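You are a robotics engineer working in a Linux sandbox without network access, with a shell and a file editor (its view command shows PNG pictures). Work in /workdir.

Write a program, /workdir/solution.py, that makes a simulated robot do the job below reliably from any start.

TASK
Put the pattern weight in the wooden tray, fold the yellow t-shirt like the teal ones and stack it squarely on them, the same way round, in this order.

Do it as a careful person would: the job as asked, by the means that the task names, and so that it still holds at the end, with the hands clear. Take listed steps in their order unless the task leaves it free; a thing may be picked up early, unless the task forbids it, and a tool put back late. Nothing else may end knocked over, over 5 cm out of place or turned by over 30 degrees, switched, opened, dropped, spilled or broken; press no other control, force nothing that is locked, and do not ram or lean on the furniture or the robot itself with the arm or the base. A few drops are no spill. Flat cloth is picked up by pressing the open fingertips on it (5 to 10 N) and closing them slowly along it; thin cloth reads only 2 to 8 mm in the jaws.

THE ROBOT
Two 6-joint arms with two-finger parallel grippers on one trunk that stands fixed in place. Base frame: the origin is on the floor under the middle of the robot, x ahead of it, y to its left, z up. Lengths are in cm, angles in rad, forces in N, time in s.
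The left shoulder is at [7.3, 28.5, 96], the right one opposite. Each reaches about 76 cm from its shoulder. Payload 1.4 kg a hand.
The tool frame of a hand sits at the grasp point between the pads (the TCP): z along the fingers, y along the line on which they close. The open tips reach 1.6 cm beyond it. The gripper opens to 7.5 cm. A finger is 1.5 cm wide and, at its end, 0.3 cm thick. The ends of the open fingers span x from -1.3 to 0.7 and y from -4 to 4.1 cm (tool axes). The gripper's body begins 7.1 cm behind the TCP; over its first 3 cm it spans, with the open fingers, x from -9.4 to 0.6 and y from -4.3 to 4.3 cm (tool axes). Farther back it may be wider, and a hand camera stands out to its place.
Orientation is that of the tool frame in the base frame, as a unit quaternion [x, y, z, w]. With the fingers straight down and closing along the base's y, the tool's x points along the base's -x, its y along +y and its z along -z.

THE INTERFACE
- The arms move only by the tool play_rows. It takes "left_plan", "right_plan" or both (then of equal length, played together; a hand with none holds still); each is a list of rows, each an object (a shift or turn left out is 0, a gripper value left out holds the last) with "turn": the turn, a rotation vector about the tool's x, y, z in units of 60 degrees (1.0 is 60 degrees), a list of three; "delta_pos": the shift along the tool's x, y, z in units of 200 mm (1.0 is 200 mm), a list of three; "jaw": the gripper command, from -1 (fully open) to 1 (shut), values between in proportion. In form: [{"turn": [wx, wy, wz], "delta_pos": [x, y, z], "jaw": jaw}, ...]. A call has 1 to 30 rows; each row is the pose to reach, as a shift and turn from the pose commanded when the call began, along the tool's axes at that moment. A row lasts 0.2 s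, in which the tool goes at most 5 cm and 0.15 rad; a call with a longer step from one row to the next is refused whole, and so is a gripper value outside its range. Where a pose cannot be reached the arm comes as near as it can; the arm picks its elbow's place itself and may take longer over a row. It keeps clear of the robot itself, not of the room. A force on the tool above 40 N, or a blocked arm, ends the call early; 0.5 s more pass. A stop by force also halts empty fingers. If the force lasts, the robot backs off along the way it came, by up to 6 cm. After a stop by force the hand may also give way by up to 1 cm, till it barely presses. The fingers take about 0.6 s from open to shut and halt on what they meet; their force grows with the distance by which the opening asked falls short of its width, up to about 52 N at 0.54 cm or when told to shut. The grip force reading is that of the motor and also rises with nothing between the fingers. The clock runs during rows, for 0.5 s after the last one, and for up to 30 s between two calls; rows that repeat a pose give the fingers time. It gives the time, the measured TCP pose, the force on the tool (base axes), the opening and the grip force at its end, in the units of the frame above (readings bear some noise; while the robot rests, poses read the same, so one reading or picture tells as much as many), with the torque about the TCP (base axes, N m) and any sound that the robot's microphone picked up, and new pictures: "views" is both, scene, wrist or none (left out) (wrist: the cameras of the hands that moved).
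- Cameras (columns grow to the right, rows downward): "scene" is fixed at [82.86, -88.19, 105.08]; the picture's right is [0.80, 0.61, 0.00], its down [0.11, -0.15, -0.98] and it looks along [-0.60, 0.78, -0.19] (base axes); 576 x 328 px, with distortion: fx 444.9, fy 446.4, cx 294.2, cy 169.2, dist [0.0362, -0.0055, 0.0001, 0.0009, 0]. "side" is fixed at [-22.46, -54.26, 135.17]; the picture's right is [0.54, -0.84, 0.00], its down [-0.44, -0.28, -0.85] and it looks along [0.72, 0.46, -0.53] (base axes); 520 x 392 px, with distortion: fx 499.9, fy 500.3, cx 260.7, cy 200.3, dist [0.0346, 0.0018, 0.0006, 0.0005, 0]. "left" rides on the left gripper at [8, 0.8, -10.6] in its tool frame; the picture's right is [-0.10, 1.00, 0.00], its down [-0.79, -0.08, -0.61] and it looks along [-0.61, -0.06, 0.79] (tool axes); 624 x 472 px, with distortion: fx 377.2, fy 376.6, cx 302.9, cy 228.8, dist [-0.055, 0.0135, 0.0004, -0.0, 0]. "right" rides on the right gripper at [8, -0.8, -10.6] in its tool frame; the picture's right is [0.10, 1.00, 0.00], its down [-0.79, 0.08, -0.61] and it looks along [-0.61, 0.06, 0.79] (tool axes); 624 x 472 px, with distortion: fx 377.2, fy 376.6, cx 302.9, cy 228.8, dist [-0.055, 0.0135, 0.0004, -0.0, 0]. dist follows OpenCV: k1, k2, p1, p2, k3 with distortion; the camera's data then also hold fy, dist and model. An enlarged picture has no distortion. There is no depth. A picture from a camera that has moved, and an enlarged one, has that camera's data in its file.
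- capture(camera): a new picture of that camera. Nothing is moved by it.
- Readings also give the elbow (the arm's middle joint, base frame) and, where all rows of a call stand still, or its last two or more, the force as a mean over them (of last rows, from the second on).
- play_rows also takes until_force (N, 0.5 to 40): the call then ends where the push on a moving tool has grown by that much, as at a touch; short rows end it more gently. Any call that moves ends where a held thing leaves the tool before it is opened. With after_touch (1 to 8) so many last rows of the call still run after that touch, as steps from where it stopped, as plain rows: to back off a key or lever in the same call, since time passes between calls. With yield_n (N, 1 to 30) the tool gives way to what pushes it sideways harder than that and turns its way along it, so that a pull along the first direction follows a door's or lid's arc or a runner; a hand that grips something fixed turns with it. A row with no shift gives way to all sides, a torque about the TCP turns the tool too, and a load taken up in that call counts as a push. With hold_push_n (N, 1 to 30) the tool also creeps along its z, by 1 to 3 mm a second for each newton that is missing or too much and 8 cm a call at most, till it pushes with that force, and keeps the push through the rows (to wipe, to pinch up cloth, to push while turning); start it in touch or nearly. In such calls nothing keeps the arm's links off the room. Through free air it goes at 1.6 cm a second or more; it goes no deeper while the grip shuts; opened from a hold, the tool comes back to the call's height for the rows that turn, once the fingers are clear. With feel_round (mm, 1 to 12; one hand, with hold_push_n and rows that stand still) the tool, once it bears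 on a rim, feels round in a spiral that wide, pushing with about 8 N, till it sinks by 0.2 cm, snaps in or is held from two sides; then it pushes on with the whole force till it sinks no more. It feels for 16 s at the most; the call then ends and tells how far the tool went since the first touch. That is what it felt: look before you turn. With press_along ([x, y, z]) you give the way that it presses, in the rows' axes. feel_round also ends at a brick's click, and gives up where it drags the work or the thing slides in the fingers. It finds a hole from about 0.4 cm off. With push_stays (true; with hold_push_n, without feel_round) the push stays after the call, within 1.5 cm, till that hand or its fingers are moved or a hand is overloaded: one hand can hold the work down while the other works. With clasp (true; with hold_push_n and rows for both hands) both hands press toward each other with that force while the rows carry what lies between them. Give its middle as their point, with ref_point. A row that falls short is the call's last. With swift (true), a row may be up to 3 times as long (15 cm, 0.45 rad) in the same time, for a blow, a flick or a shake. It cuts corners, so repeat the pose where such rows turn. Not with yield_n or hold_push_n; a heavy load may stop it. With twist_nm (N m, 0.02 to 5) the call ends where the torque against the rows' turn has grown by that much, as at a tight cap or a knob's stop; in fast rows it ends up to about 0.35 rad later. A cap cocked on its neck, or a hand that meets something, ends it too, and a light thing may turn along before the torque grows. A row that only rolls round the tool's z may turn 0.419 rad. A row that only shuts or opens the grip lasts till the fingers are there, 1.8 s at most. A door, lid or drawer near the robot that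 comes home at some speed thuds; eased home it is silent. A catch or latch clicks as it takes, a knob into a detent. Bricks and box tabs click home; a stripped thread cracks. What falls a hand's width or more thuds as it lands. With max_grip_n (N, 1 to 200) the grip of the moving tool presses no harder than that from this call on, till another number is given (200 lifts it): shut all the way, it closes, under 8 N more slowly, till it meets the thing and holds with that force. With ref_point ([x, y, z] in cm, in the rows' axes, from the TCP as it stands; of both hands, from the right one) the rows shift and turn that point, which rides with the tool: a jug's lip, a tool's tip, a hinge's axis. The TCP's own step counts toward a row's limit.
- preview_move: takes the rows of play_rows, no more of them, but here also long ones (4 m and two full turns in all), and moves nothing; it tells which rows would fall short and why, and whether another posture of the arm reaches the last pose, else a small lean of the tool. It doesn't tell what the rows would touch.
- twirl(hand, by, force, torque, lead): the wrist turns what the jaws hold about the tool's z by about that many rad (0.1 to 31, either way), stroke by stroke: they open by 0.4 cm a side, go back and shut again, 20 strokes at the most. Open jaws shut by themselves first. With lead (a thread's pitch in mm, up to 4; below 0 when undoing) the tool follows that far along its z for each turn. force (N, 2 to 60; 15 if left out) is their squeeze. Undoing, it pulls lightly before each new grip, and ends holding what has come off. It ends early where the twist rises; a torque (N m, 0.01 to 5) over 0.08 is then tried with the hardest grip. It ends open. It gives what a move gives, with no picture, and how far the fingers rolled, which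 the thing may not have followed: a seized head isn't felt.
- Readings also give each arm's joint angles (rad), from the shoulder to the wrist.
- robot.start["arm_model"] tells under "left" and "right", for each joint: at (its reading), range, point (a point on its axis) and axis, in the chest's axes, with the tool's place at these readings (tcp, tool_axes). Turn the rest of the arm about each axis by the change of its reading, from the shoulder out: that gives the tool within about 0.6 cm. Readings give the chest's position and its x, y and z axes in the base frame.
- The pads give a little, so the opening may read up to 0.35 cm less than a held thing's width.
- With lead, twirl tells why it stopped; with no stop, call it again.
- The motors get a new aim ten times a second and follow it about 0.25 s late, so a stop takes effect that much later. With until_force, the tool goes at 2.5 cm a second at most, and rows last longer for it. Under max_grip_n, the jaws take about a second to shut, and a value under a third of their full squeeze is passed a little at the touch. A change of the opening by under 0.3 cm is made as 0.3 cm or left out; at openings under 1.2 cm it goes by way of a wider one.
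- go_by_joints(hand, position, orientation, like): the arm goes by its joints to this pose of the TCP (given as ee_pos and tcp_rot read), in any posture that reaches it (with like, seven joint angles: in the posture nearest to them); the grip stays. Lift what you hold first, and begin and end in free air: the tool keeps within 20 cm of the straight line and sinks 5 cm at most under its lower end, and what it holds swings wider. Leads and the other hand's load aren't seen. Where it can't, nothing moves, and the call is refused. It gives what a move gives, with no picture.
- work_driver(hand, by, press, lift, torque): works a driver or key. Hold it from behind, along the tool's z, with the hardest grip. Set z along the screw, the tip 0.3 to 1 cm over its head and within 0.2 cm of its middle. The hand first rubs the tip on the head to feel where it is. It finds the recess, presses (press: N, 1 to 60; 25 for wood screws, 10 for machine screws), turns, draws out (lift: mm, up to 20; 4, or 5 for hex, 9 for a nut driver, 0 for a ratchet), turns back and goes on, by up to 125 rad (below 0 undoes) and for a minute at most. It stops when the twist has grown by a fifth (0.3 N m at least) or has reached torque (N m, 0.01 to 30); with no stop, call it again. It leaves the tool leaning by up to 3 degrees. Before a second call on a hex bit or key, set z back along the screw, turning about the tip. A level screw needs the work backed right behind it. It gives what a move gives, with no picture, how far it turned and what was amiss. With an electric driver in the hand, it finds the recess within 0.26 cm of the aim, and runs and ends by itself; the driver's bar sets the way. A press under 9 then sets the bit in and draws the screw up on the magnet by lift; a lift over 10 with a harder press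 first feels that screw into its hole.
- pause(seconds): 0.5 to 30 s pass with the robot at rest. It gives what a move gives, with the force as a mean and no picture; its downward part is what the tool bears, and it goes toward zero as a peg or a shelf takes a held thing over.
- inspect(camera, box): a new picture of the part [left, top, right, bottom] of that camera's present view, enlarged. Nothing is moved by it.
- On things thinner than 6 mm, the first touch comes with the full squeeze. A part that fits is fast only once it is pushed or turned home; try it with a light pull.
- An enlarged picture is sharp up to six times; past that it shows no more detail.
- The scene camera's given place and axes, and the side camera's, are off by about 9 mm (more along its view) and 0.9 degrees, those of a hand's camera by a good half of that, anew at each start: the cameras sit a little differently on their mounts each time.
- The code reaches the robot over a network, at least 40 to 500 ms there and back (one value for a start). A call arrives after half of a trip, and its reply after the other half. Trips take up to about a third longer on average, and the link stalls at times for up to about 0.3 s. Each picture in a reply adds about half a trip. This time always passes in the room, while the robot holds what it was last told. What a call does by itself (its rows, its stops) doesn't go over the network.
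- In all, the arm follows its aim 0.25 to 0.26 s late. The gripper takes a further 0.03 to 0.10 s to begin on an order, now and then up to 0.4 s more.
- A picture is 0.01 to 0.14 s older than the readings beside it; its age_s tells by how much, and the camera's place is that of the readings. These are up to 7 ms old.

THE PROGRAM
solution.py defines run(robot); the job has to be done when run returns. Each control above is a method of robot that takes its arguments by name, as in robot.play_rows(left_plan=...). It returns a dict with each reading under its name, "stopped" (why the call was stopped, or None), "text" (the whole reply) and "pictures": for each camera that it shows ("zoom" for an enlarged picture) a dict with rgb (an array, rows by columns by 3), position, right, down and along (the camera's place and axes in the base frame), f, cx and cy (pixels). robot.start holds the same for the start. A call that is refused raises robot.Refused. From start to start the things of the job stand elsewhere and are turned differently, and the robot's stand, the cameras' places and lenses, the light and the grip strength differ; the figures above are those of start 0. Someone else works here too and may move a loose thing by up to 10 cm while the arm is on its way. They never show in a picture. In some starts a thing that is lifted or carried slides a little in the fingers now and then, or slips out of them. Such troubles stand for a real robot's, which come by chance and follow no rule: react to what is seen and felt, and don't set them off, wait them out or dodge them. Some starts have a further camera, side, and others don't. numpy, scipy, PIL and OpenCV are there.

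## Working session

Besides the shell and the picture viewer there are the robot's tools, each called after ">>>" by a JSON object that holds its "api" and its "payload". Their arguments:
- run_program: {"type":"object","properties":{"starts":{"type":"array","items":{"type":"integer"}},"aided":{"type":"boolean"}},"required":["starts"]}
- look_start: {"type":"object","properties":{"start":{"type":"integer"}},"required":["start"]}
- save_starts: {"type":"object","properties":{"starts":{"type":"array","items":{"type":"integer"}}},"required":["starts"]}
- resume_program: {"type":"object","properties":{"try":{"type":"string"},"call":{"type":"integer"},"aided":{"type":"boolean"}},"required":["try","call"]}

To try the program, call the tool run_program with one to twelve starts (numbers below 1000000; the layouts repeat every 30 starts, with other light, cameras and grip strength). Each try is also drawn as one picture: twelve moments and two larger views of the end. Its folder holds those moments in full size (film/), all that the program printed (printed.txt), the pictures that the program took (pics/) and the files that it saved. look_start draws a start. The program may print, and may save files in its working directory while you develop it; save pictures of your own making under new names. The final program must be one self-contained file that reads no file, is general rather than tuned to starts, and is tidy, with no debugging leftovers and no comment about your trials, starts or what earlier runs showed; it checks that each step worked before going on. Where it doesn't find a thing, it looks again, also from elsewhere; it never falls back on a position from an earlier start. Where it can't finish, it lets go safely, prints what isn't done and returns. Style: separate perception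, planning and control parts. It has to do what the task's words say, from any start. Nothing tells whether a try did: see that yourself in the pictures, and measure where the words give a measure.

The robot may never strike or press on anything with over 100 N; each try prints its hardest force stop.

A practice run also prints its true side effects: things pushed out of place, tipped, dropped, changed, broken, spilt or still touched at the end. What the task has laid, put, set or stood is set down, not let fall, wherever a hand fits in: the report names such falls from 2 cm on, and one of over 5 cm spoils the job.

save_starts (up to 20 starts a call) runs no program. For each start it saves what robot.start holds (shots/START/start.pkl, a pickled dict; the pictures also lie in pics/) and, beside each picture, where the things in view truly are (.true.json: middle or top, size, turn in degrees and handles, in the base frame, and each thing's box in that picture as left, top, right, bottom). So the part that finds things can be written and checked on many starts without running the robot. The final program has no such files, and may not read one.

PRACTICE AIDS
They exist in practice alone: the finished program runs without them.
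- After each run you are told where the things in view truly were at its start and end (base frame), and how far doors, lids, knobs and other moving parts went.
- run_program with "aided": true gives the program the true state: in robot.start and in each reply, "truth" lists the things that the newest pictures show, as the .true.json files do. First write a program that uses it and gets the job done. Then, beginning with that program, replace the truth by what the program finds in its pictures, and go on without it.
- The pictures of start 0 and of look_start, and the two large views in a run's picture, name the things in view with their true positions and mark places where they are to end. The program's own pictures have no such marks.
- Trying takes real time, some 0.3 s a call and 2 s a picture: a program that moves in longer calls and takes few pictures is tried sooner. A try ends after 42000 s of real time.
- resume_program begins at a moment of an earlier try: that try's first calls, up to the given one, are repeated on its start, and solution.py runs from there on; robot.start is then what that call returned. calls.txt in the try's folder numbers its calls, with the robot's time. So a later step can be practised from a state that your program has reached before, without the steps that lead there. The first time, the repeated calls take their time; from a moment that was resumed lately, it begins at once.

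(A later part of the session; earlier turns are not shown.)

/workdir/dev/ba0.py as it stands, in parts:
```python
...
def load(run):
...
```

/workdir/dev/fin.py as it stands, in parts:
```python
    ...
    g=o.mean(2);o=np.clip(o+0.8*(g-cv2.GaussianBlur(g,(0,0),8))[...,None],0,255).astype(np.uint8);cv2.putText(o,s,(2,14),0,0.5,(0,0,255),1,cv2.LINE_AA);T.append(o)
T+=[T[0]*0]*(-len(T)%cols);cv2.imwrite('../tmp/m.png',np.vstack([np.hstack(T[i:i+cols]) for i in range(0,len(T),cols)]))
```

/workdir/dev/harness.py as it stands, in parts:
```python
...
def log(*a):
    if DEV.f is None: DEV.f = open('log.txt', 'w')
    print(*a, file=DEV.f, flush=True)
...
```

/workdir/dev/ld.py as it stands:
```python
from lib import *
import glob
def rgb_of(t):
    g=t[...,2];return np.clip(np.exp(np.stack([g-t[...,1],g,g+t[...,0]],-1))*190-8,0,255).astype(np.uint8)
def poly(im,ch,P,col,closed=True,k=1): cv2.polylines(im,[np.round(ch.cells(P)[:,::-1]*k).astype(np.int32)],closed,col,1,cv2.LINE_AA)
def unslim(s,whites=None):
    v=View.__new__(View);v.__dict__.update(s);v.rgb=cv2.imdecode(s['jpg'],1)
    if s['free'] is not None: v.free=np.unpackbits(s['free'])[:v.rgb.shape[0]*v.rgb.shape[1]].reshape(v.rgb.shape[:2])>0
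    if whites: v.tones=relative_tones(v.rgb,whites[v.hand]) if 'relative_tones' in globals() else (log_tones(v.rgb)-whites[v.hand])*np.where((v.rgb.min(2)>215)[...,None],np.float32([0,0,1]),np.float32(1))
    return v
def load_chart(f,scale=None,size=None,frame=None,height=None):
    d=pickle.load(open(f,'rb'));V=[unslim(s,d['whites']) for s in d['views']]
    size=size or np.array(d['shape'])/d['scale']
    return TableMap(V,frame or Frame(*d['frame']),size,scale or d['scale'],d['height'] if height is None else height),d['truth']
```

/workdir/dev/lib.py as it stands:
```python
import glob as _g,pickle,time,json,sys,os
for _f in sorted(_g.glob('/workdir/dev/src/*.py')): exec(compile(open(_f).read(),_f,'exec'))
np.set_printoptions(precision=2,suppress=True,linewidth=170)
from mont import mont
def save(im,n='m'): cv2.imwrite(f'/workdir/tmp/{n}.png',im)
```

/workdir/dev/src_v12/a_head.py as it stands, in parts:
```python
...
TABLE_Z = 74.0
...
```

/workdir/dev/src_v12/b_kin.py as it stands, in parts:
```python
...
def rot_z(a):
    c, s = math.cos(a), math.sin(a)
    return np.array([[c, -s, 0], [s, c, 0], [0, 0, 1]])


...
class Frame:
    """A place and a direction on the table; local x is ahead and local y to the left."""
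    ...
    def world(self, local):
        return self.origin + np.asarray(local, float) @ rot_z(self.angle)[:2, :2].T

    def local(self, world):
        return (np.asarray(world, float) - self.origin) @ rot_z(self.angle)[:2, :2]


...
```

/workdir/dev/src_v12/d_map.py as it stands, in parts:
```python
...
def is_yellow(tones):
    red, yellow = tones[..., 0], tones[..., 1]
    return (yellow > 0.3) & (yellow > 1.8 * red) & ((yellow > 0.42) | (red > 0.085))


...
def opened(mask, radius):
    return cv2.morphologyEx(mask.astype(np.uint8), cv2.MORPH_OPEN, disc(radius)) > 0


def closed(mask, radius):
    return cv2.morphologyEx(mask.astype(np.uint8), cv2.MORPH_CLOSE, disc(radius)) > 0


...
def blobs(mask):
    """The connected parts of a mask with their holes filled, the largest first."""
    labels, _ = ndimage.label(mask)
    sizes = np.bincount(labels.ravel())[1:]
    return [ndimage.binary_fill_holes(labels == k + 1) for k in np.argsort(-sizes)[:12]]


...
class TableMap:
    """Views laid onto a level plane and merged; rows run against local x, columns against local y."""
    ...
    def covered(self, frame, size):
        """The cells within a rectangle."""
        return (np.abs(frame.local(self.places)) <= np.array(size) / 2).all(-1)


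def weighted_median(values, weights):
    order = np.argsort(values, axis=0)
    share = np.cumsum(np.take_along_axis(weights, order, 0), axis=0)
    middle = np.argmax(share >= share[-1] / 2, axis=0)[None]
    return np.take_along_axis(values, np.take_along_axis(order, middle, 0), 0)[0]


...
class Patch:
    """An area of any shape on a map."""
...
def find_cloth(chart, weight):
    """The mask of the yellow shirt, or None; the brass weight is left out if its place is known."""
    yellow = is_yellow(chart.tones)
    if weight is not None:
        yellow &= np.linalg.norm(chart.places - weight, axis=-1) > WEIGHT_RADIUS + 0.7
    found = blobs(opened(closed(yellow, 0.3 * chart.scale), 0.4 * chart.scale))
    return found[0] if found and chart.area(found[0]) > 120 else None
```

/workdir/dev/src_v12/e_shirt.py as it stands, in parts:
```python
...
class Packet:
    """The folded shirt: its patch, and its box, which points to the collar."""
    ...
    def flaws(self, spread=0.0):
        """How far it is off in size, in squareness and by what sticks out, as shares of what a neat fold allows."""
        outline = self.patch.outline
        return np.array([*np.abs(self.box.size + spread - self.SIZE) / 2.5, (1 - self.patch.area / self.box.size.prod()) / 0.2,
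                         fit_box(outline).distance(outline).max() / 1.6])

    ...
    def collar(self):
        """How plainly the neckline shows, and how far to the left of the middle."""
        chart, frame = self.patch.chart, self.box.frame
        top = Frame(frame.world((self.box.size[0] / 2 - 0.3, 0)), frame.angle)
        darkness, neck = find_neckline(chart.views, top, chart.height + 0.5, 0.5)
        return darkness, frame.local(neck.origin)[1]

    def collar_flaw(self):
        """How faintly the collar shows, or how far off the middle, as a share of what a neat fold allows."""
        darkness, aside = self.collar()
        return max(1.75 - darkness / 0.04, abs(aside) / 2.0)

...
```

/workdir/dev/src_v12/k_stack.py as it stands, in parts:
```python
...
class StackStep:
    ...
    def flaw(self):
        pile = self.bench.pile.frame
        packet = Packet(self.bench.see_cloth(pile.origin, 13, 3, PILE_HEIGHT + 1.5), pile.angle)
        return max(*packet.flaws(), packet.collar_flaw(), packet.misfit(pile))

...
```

View /workdir/tmp/m.png

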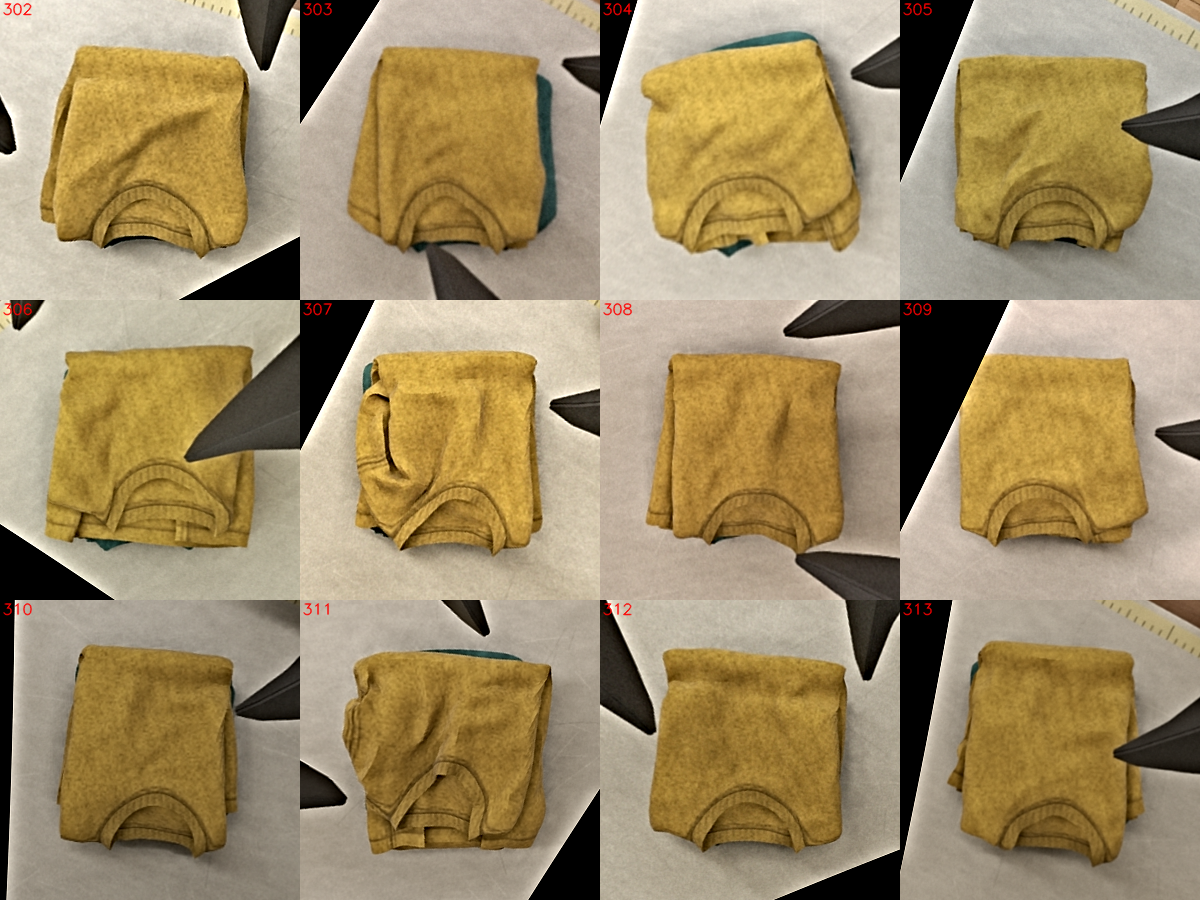

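```bash
cd /workdir/dev; sed -n 120,200p harness.py; cat > cache_st.py <<'EOF'
# cache all stack looks (and the last look before the carry) as high-resolution charts in the packet's own frame
from ld import *
out=[]
for run in ('044','045','046','048'):
  for d in sorted(glob.glob(f'../runs/{run}_start*'),key=lambda d:int(d.split('start')[1])):
    for f in sorted(glob.glob(d+'/ch*flaw.pkl')):
        ch,T=load_chart(f);a=0
        for l in open(d+'/log.txt'):
            if l.startswith('PILE'): a=math.radians(float(l.split(']')[1].split()[0]))
            if l.startswith('CHART') and f.split('/')[-1][:-4] in l: break
        m=find_cloth(ch,None)
        if m is None: continue
        out.append((run,d.split('start')[1],f.split('/')[-1][2:4],f,a))
pickle.dump(out,open('../tmp/stacks.pkl','wb'));print(len(out),ch.scale,ch.shape)
EOF
python3 cache_st.py; cat src/h_job.py | sed -n 1,175p
```

```text
def look(self, *a):
    _fp(self, *a); p = self.bench.pile; log('PILE', p.frame.origin, round(math.degrees(p.frame.angle)), p.size, teal())
PileMover.look = look
_chart = Bench.chart
def chart(self, *a, **k): DEV.chart = _chart(self, *a, **k); return DEV.chart
Bench.chart = chart
_fl = Packet.flaws
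def flaws(self, *a):
    r = _fl(self, *a); b = self.box; nk = find_neckline(self.patch.chart.views, Frame(b.frame.world((b.size[0] / 2 - 0.3, 0)), b.frame.angle), self.patch.chart.height + 0.5, 0.5)
    log('FLAWS', b.size, '%.2f %.2f %.2f %.2f' % tuple(r), 'neck %.3f' % nk[0], b.frame.local(nk[1].origin)); return r
Packet.flaws = flaws
_mf = Packet.misfit
def misfit(self, pile):
    r = _mf(self, pile); log('STACK %.2f' % r, *np.percentile(pile.local(self.patch.outline), [2, 98], axis=0).T, round(math.degrees(wrap(self.box.frame.angle - pile.angle)))); return r
Packet.misfit = misfit
_fr = FoldStep.run
def fold_run(self, lie): log('MARK flat', DEV.n); return _fr(self, lie)
FoldStep.run = fold_run
_ti = FoldStep.turn_in
def turn_in(self, lie, side, st, arc): log('TURN', side, lie.extent(side, *st)); return _ti(self, lie, side, st, arc)
FoldStep.turn_in = turn_in
_sw = FoldStep.sweep
def sweep(self, strip, along, w): log('SWEEP', along, np.array(list(w.values()))); return _sw(self, strip, along, w)
FoldStep.sweep = sweep
_push = PileMover.push
def push(self, hand, rows):
    try: return _push(self, hand, rows)
    except Blocked:
        snap('stop', self.bench.pile.frame.origin, 20); cv2.imwrite(f'sn99_{DEV.n}.png', self.arms.robot.capture(camera=hand)['pictures'][hand]['rgb'][..., ::-1]); raise
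PileMover.push = push
_cf = Packet.collar_flaw
def cf(self): r = _cf(self); log('COLLAR %.2f' % r); return r
Packet.collar_flaw = cf
_run = run
_cs = choose_site
def choose_site(table, tray):
    s = _cs(table, tray); obs = tray, DEV.bench.pile; log('SITE', s.origin, round(math.degrees(s.angle)), 'table', table.origin, round(math.degrees(table.angle)), [(b.frame.origin, round(math.degrees(b.frame.angle)), b.size) for b in obs]); return s
83 6 (228, 228)


# ======================================================================================
# The job
# ======================================================================================

class Bench:
    """The robot at its table: looks around, and knows where the things last stood."""

    def __init__(self, robot):
        self.arms = Arms(robot)
        self.eyes = self.reach = self.viewpoints = None
        self.table = self.tray = self.pile = self.weight = self.cloth = None

    def survey(self):
        """Look over the whole table, calibrate the arms on these pictures and find the things."""
        arms, views = self.arms, []
        arms.rest()
        for swing in (0, -14, 8):
            for postures in SURVEY:
                goals = {hand: mirrored(hand, np.add(posture, (swing, 0, 0, 0, 0, 0))) for hand, posture in zip(HANDS, postures)}
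                arms.travel(goals, JAW_OPEN, settle=4, views='wrist')
                arms.learn_friction()
                views += [arms.view(hand) for hand in HANDS]
            arms.rest()
            missing = self.settle_in(views)
            if not missing:
                return
        raise Unfinished(f'{missing} is not to be seen')

    def settle_in(self, views):
        """Find the things in these views; gives the name of one that they do not show."""
        self.eyes = Eyes(views)
        self.reach = self.arms.reach = Reach(self.eyes.models)
        chart = TableMap([self.eyes.prepare(view) for view in views], Frame(np.array([50.0, -8.0]), 0.0), (96, 156), 3, 1.0)
        self.weight = find_weight(chart)
        cloth, teal = find_cloth(chart, self.weight), find_teal(chart)
        if cloth is None or teal is None:
            return 'the yellow t-shirt' if cloth is None else 'the teal pile'
        self.cloth, self.pile = Patch(chart, cloth), fit_box(chart.outline(teal))
        self.table = find_table(chart, self.cloth.middle)
        self.tray = find_tray(chart, self.table)
        if self.tray is None:
            return 'the wooden tray'
        self.viewpoints = Viewpoints(self.eyes, self.has_room)
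        return None

    def has_room(self, points):
        """Whether these points of a hand stay over the part of the table that is in use, and off the trunk."""
        local = self.table.local(points[:, :2])
        ends = self.table.local([self.tray.frame.origin, self.pile.frame.origin])[:, 1]
        return bool(local[:, 0].max() < 55 and ends.min() - 30 < local[:, 1].min() and local[:, 1].max() < ends.max() + 20
                    and points[:, 0].min() > 14)

    def keep_clear(self, of_pile):
        """Have the grippers' bodies and cameras kept off the tray with its weight, and perhaps off the pile."""
        weight = Box(Frame(self.weight, 0.0), np.full(2, 2 * WEIGHT_RADIUS))
        self.reach.obstacles = [(self.tray, TRAY_RIM), (weight, TRAY_FLOOR + WEIGHT_HEIGHT)] + [(self.pile, PILE_HEIGHT)] * of_pile

    def grip_place(self, wanted, depth, room):
        """The nearest place so deep within the cloth that is on the table, with so much room from the tray and the pile."""
        places = self.cloth.chart.places
        free = (self.table.local(places)[..., 0] > 1.2) & (self.tray.distance(places) > room) & (self.pile.distance(places) > room)
        return self.cloth.inner_point(wanted, depth, free)

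    def photograph(self, centre, radius, count, hands=HANDS):
        """Views of a disc on the table, taken with one hand at a time."""
        chosen, views = self.viewpoints.choose(centre, radius, count, hands), []
        if any(arm_gap({**self.arms.aim, hand: REST[hand]}) < 5 for hand in HANDS):
            with contextlib.suppress(Blocked):
                self.arms.rest()
        for hand in sorted(hands, key=lambda hand: -length(self.arms.aim[hand] - REST[hand])):
            postures = [q for who, q in chosen if who == hand]
            while postures:
                postures.sort(key=lambda q: length(q - self.arms.aim[hand]))
                try:
                    self.arms.rest([other_hand(hand)])
                    self.arms.travel({hand: postures[0]}, JAW_OPEN, settle=4, views='wrist')
                    views.append(self.eyes.prepare(self.arms.view(hand)))
                except Blocked:
                    self.arms.let_go()
                del postures[0]
        if not views:
            raise Unfinished('the arms cannot move to look')
        return views

    def chart(self, centre, radius, count, height, scale=5, hands=HANDS):
        views = self.photograph(centre, radius, count, hands)
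        return TableMap(views, Frame(np.array(centre, float), self.table.angle), (2 * radius + 12,) * 2, scale, height)

    def see(self, name, find, centre, radius, count, height, hands=HANDS):
        """A thing's patch, sought ever more widely until the whole of it is seen."""
        for _ in range(4):
            chart = self.chart(centre, radius, count, height, 6 if radius < 35 else 3, hands)
            mask = find(chart)
            if mask is not None:
                inside = np.pad(chart.seen[1:-1, 1:-1], 1) | (self.table.local(chart.places)[..., 0] < 0)
                if (grown(mask, 2) & ~inside).sum() < 4 * chart.scale:
                    return Patch(chart, mask)
                centre = chart.places[mask].mean(0)
            radius, count, hands = radius + (6 if mask is not None else 18), count + 2, HANDS
        raise Unfinished(f'{name} is lost from sight')

    def see_cloth(self, centre, radius, count, height=0.8):
        find = functools.partial(find_cloth, weight=self.weight)
        self.cloth = self.see('the yellow t-shirt', find, centre, radius, count, height)
        return self.cloth


@dataclass
class Leg:
    """One hand's way with the weight: how awkward it is, the tool's tilt, and the places with the heights to be cleared there."""
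    cost: float
    hand: str
    tilt: float
    places: np.ndarray
    heights: np.ndarray


class WeightStep:
    """Puts the pattern weight in the tray, by way of a spot in the middle if no arm reaches both."""
    MOST_TILT, CARRY_HEIGHT, USUAL_SAG = 0.73, 1.5, 1.0

    def __init__(self, bench):
        self.bench, self.arms, self.reach = bench, bench.arms, bench.reach
        self.beyond, self.height, self.tried = 0.1, 0.1, []

    def run(self):
        bench, self.reach.obstacles = self.bench, []
        if bench.weight is None:
            bench.weight = bench.cloth.middle
            self.look_again()
        for _ in range(12):
            try:
                self.move_on()
            except Blocked:
                self.arms.let_go()
            if self.is_done():
                return
        raise Unfinished('the pattern weight would not go into the tray')

    def is_done(self):
        self.look_again()
        return self.bench.tray.distance(self.bench.weight) < -WEIGHT_RADIUS

    def look_again(self):
        bench = self.bench
        for radius, count in ((16, 3), (30, 6), (45, 10)):
            chart = bench.chart(bench.weight, radius, count, 1.0, 4)
            weight = find_weight(chart, bench.weight)
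            if weight is not None:
                bench.weight = weight
                if length(weight - bench.tray.frame.origin) > 8:
                    chart = bench.chart(bench.tray.frame.origin, 20, 3, 1.0, 4)
                bench.tray = find_tray(chart, bench.table) or bench.tray
                return
        raise Unfinished('the pattern weight is lost from sight')

    def strain(self, hand, tilt, height, place):
        return self.reach.strains({hand: Pose(at_height(place, height), outward(hand, place), tilt)}).max()

    def tilts(self, hand, place):
        """The tilts with which this hand can work at this place while the other one rests."""
        return {tilt for tilt in np.arange(-0.4, self.MOST_TILT, 0.02)
                if not any(self.strain(hand, tilt, height, place) for height in (0, 5))}

    def leg(self, terrain, start, goals):
        """The easiest way from the start to one of these goals, or None; a hand that has failed there is less welcome."""
        legs = []
        for hand in HANDS:
            taking = self.tilts(hand, start)
            ways = [(abs(tilt) + 0.03 * length(goal - goals[0]), tilt, goal)
                    for goal in goals for tilt in taking & self.tilts(hand, goal)]
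            if ways:
                cost, tilt, goal = min(ways, key=lambda way: way[0])
```

```bash
cd /workdir/dev; cat > t60.py <<'EOF'
from ld import *
S=pickle.load(open('../tmp/stacks.pkl','rb'));R=[]
for run,s,c,f,a in S:
    ch,T=load_chart(f);P=Packet(Patch(ch,find_cloth(ch,None)),a);b=P.box
    hi=TableMap(ch.views,b.frame,(28,28),7,ch.height)
    d=dict(name=f'{run[1:]}/{s}:{c}',layers=hi.layers.astype(np.float16),weights=hi.weights.astype(np.float16),outline=b.frame.local(P.patch.outline),size=b.size,flaws=P.flaws(),cf=P.collar_flaw(),collar=P.collar(),truth=T.get('yellow t-shirt'),frame=(b.frame.origin,b.frame.angle),f=f,a=a)
    R.append(d)
pickle.dump(R,open('../tmp/stk.pkl','wb'))
EOF
time python3 t60.py; cat > sheet.py <<'EOF'
from ld import *
def tile(d,txt='',w=150):
    W=d['weights'].astype('f');k=int(np.argmax([(x[30:-30,30:-30]>0).mean()+x.mean()/10/max(y.mean() for y in W) for x in W]))
    im=np.ascontiguousarray(rgb_of(d['layers'][k].astype('f'))[::-1,::-1]);g=im.mean(2);im=np.clip(im+0.8*(g-cv2.GaussianBlur(g,(0,0),8))[...,None],0,255).astype(np.uint8)[10:-10,10:-10]
    im=cv2.resize(im,(w,w),interpolation=cv2.INTER_AREA);cv2.putText(im,d['name'],(2,10),0,0.38,(0,0,255),1,cv2.LINE_AA);cv2.putText(im,txt,(2,w-3),0,0.38,(255,0,0),1,cv2.LINE_AA);return im
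def sheet(T,cols):
    T=T+[T[0]*0]*(-len(T)%cols);cv2.imwrite('../tmp/m.png',np.vstack([np.hstack(T[i:i+cols]) for i in range(0,len(T),cols)]))
EOF
cat > t61.py <<'EOF'
from sheet import *
R=pickle.load(open('../tmp/stk.pkl','rb'))
X,Y=np.moveaxis((98-np.moveaxis(np.indices((196,196)),0,-1))/7,-1,0)
def rumple(d):
    out,W=[],[]
    for L,w in zip(d['layers'].astype('f'),d['weights'].astype('f')):
        m=blobs(opened(closed(is_yellow(L)&(w>0),3),3))
        if not m: continue
        inner=cv2.distanceTransform(m[0].astype(np.uint8),cv2.DIST_L2,0)/7>0.9
        inner&=(((X-d['size'][0]/2)/8.5)**2+((Y-d['collar'][1])/7.0)**2>1)&(X<d['size'][0]/2-3.5)
        if inner.sum()<49*60: continue
        g=ndimage.gaussian_filter(L[...,2],0.3*7)
        sl=7*np.hypot(*np.gradient(g))
        out.append(sl[inner].mean());W.append(inner.sum())
    return np.average(out,weights=W) if out else 9
def bulge(d):
    o=d['outline'];h=d['size'][0]/2;res=[]
    for side in (1,-1):
        xs=np.arange(-h+1.5,h-2.9,0.5);e=np.array([(side*o[np.abs(o[:,0]-x)<0.3,1]).max(initial=0) for x in xs])
        # how far the side rises over chords
        i,j,k=np.meshgrid(*[np.arange(len(xs))]*3,indexing='ij');ok=(i<j)&(j<k)
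        res.append((e[j]-e[i]-(e[k]-e[i])*(j-i)/np.maximum(k-i,1))[ok].max(initial=0))
    return res
if __name__=='__main__':
  R=[d for d in R if max(*d['flaws'],d['cf'])<1.15]
  for d in R: d['r']=rumple(d);d['b']=bulge(d)
  R.sort(key=lambda d:d['r']);print(len(R))
  sheet([tile(d,'r%.2f b%.1f %.1f f%.2f'%(d['r'],*d['b'],max(*d['flaws'],d['cf'])),160) for d in R],10)
EOF
python3 t61.py
```

```text
70
real	0m13.937s
user	0m13.984s
sys	0m0.124s
```

View /workdir/tmp/m.png

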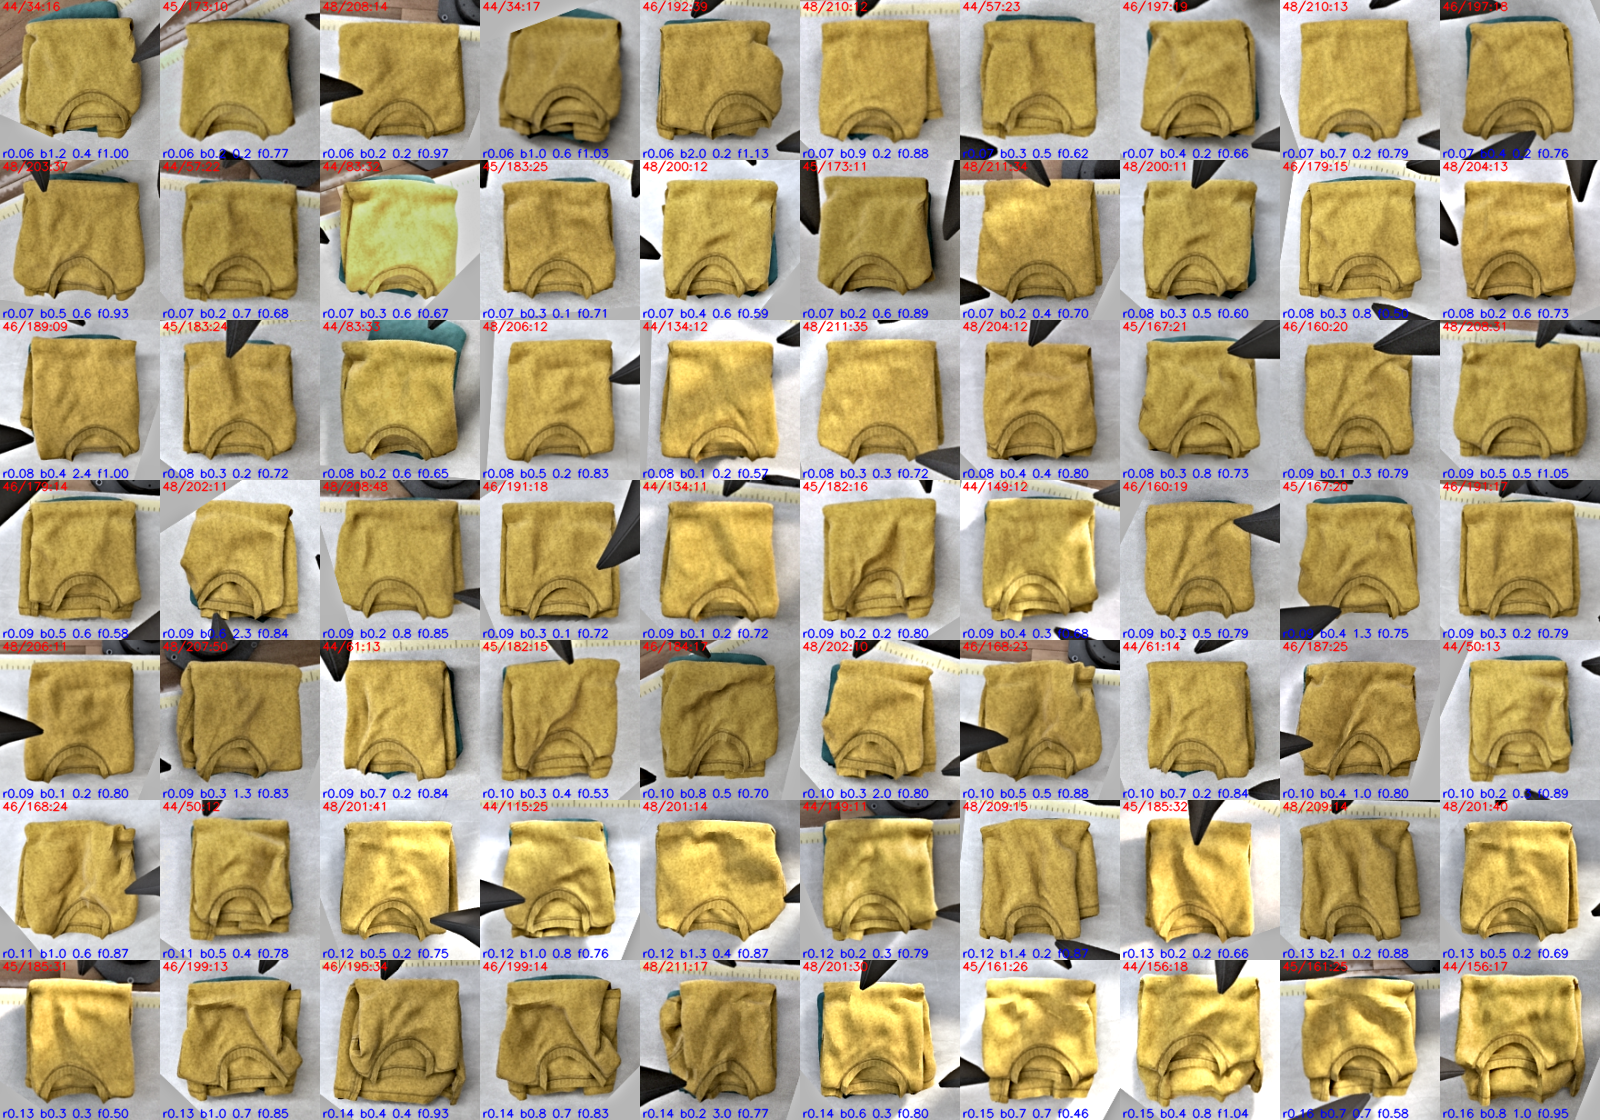

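```bash
cd /workdir/dev; cat > t62.py <<'EOF'
from sheet import *
import time
R=pickle.load(open('../tmp/stk.pkl','rb'));R=[d for d in R if max(*d['flaws'],d['cf'])<1.15]
def grain(L):
    g=L[...,2];f=ndimage.gaussian_filter(g,0.7)-ndimage.gaussian_filter(g,5);return np.clip(128+45*f/np.sqrt(ndimage.gaussian_filter(f*f,8)+1e-5),0,255).astype(np.uint8)
def relief(views,frame,height):
    hi=TableMap(views,frame,(26,26),10,height);G=[grain(L) for L in hi.layers]
    S=[(hi.places-v.place[:2])/(v.place[2]-TABLE_Z-height) for v in views];H=[];W=[]
    core=hi.covered(frame,(14,13))
    for i,j in itertools.combinations(range(len(views)),2):
        dis=cv2.DISOpticalFlow_create(2);dis.setFinestScale(0);dis.setPatchSize(16);fl=dis.calc(G[i],G[j],None)[...,::-1]/-10 @ rot_z(frame.angle)[:2,:2].T
        b=S[j]-S[i];n=np.linalg.norm(b,axis=-1);h=(fl*b).sum(-1)/n**2;off=(fl[...,0]*b[...,1]-fl[...,1]*b[...,0])/n
        ok=(hi.weights[i]>0)&(hi.weights[j]>0)&is_yellow(hi.layers[i])
        if (ok&core).sum()<3000: continue
        H.append(h-np.median(h[ok&core]));W.append(ok*n)
        print('  b%.2f off%.2f sd%.2f'%(n.mean(),np.median(off[ok&core]),off[ok&core].std()),end='')
    return weighted_median(np.array(H),np.array(W)),np.sum(W,0)>0,hi
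if __name__=='__main__':
  T=[]
  for d in R:
    if d['name'] not in sys.argv[1:]: continue
    ch,_=load_chart(d['f']);print(d['name'],'top %.1f'%(d['truth']['top_z']-78),[round(v.place[2]-79) for v in ch.views],end='');t=time.time();h,ok,hi=relief(ch.views,Frame(*d['frame']),ch.height);print(' %.1fs'%(time.time()-t))
    im=cv2.applyColorMap(np.clip(128+h*60,0,255).astype(np.uint8),cv2.COLORMAP_JET)*ok[...,None]
    T+=[tile(d,'',170),cv2.resize(im[::-1,::-1],(170,170))]
  sheet(T,8)
EOF
python3 t62.py 45/173:10 48/210:12 48/204:13 44/134:11 48/202:11 48/207:50 46/184:17 46/168:24 48/201:41 48/201:14 45/185:31 46/199:13 46/195:34 48/211:17 45/161:26 44/156:17
```

```text
44/134:11 top 4.1 [45, 30, 40]  b0.21 off0.09 sd0.04  b0.20 off-0.41 sd0.03  b0.31 off-0.16 sd0.05 0.2s
44/156:17 top 3.6 [36, 39, 35]  b0.26 off-0.04 sd0.05  b0.28 off-0.07 sd0.05  b0.43 off0.01 sd0.03 0.2s
45/161:26 top 3.8 [39, 29, 38]  b0.09 off-0.03 sd0.08  b0.32 off-0.12 sd0.04  b0.34 off-0.23 sd0.04 0.2s
45/173:10 top 4.3 [37, 38, 39]  b0.28 off0.02 sd0.10  b0.42 off0.19 sd0.10  b0.28 off0.19 sd0.07 0.2s
45/185:31 top 3.7 [42, 45, 36]  b0.25 off0.10 sd0.02  b0.32 off0.08 sd0.04  b0.15 off0.14 sd0.04 0.2s
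46/168:24 top 4.3 [34, 32, 39]  b0.30 off0.28 sd0.09  b0.16 off0.03 sd0.07  b0.32 off0.25 sd0.08 0.2s
46/184:17 top 4.1 [38, 35, 39]  b0.65 off0.29 sd0.06  b0.32 off-0.06 sd0.04  b0.33 off0.30 sd0.05 0.2s
46/195:34 top 3.9 [36, 43, 35]  b0.23 off-0.02 sd0.03  b0.26 off-0.15 sd0.08  b0.33 off-0.01 sd0.03 0.2s
46/199:13 top 5.2 [36, 44, 37]  b0.19 off-0.05 sd0.03  b0.32 off0.01 sd0.07  b0.16 off0.09 sd0.04 0.2s
48/201:14 top 4.1 [37, 42, 40]  b0.20 off-0.02 sd0.03  b0.38 off-0.10 sd0.04  b0.34 off0.17 sd0.03 0.2s
48/201:41 top 3.5 [39, 34, 33]  b0.42 off-0.08 sd0.04  b0.27 off0.26 sd0.03  b0.52 off-0.05 sd0.05 0.2s
48/202:11 top 4.2 [33, 33, 38]  b0.27 off-0.16 sd0.03  b0.46 off0.92 sd0.05  b0.25 off0.90 sd0.09 0.2s
48/204:13 top 3.9 [38, 29, 39]  b0.36 off-0.05 sd0.04  b0.33 off-0.15 sd0.06  b0.09 off0.01 sd0.08 0.2s
48/207:50 top 4.0 [39, 39, 43]  b0.57 off-0.19 sd0.04  b0.35 off-0.21 sd0.02  b0.22 off-0.03 sd0.02 0.2s
48/210:12 top 3.8 [44, 36, 40]  b0.27 off0.21 sd0.05  b0.23 off-0.10 sd0.05  b0.44 off-0.10 sd0.05 0.2s
48/211:17 top 4.5 [35, 34, 36]  b0.62 off0.15 sd0.17  b0.35 off-0.07 sd0.22  b0.27 off0.19 sd0.05 0.2s
```

View /workdir/tmp/m.png

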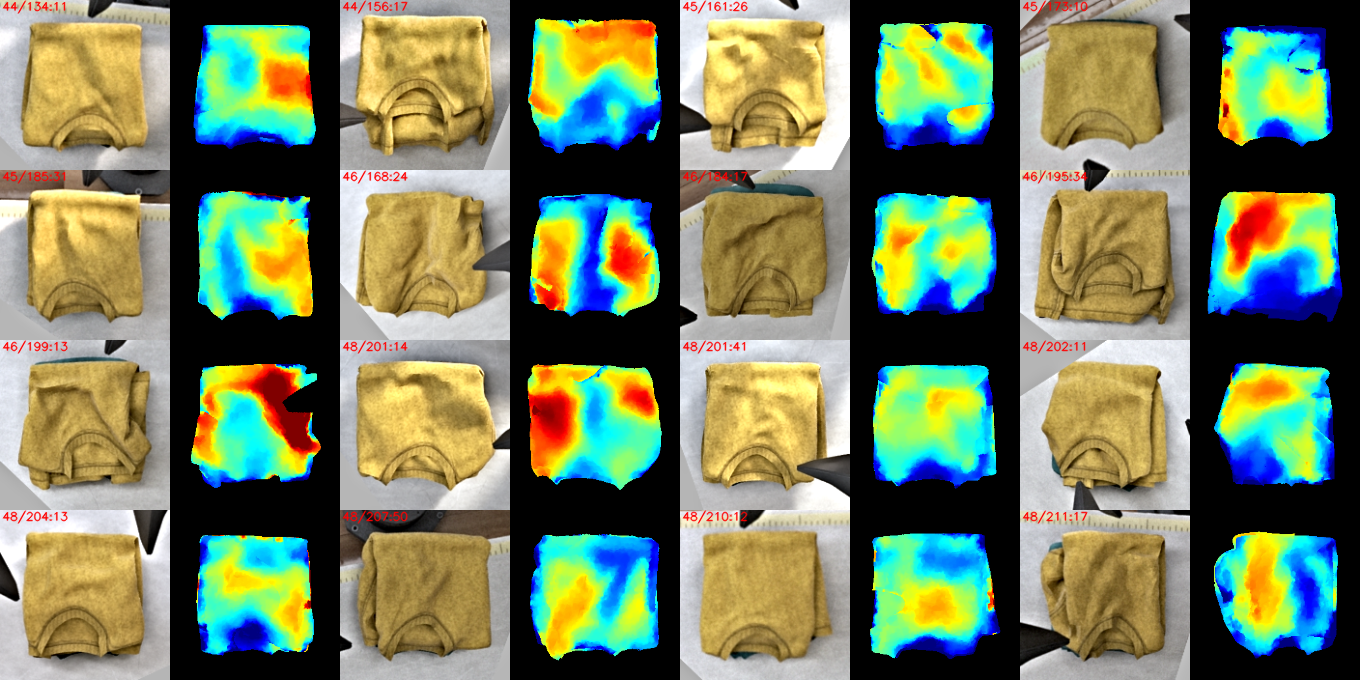

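```bash
cd /workdir/dev; cat > t63.py <<'EOF'
from sheet import *
from t61 import bulge
def grain(L):
    g=L[...,2];f=ndimage.gaussian_filter(g,0.7)-ndimage.gaussian_filter(g,5);return np.clip(128+45*f/np.sqrt(ndimage.gaussian_filter(f*f,8)+1e-5),0,255).astype(np.uint8)
def relief(views,frame,height):
    hi=TableMap(views,frame,(26,26),10,height);G=[grain(L) for L in hi.layers]
    S=[(hi.places-v.place[:2])/(v.place[2]-TABLE_Z-height) for v in views];H=[];W=[]
    core=hi.covered(Frame(frame.world((-2.5,0)),frame.angle),(10,13))
    for i,j in itertools.combinations(range(len(views)),2):
        dis=cv2.DISOpticalFlow_create(2);dis.setFinestScale(0);dis.setPatchSize(16);fl=dis.calc(G[i],G[j],None)[...,::-1]/-10 @ rot_z(frame.angle)[:2,:2].T
        b=S[j]-S[i];n=np.linalg.norm(b,axis=-1);h=(fl*b).sum(-1)/n**2
        ok=(hi.weights[i]>0)&(hi.weights[j]>0)&is_yellow(hi.layers[i])
        if (ok&core).sum()<3000: continue
        H.append(h-np.median(h[ok&core]));W.append(ok*n)
    return weighted_median(np.array(H),np.array(W)),np.sum(W,0)>0,core
if __name__=='__main__':
  R=pickle.load(open('../tmp/stk.pkl','rb'));R=[d for d in R if max(*d['flaws'],d['cf'])<1.15]
  for d in R:
    ch,_=load_chart(d['f']);h,ok,core=relief(ch.views,Frame(*d['frame']),ch.height);v=h[ok&core];d['r']=np.ptp(np.percentile(v,[5,95]));d['b']=bulge(d)
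  R.sort(key=lambda d:d['r'])
  sheet([tile(d,'h%.1f b%.1f %.1f t%.1f'%(d['r'],*d['b'],d['truth']['top_z']-78 if d['truth'] else 0),150) for d in R],10)
EOF
python3 t63.py
```

```text
(no output)
```

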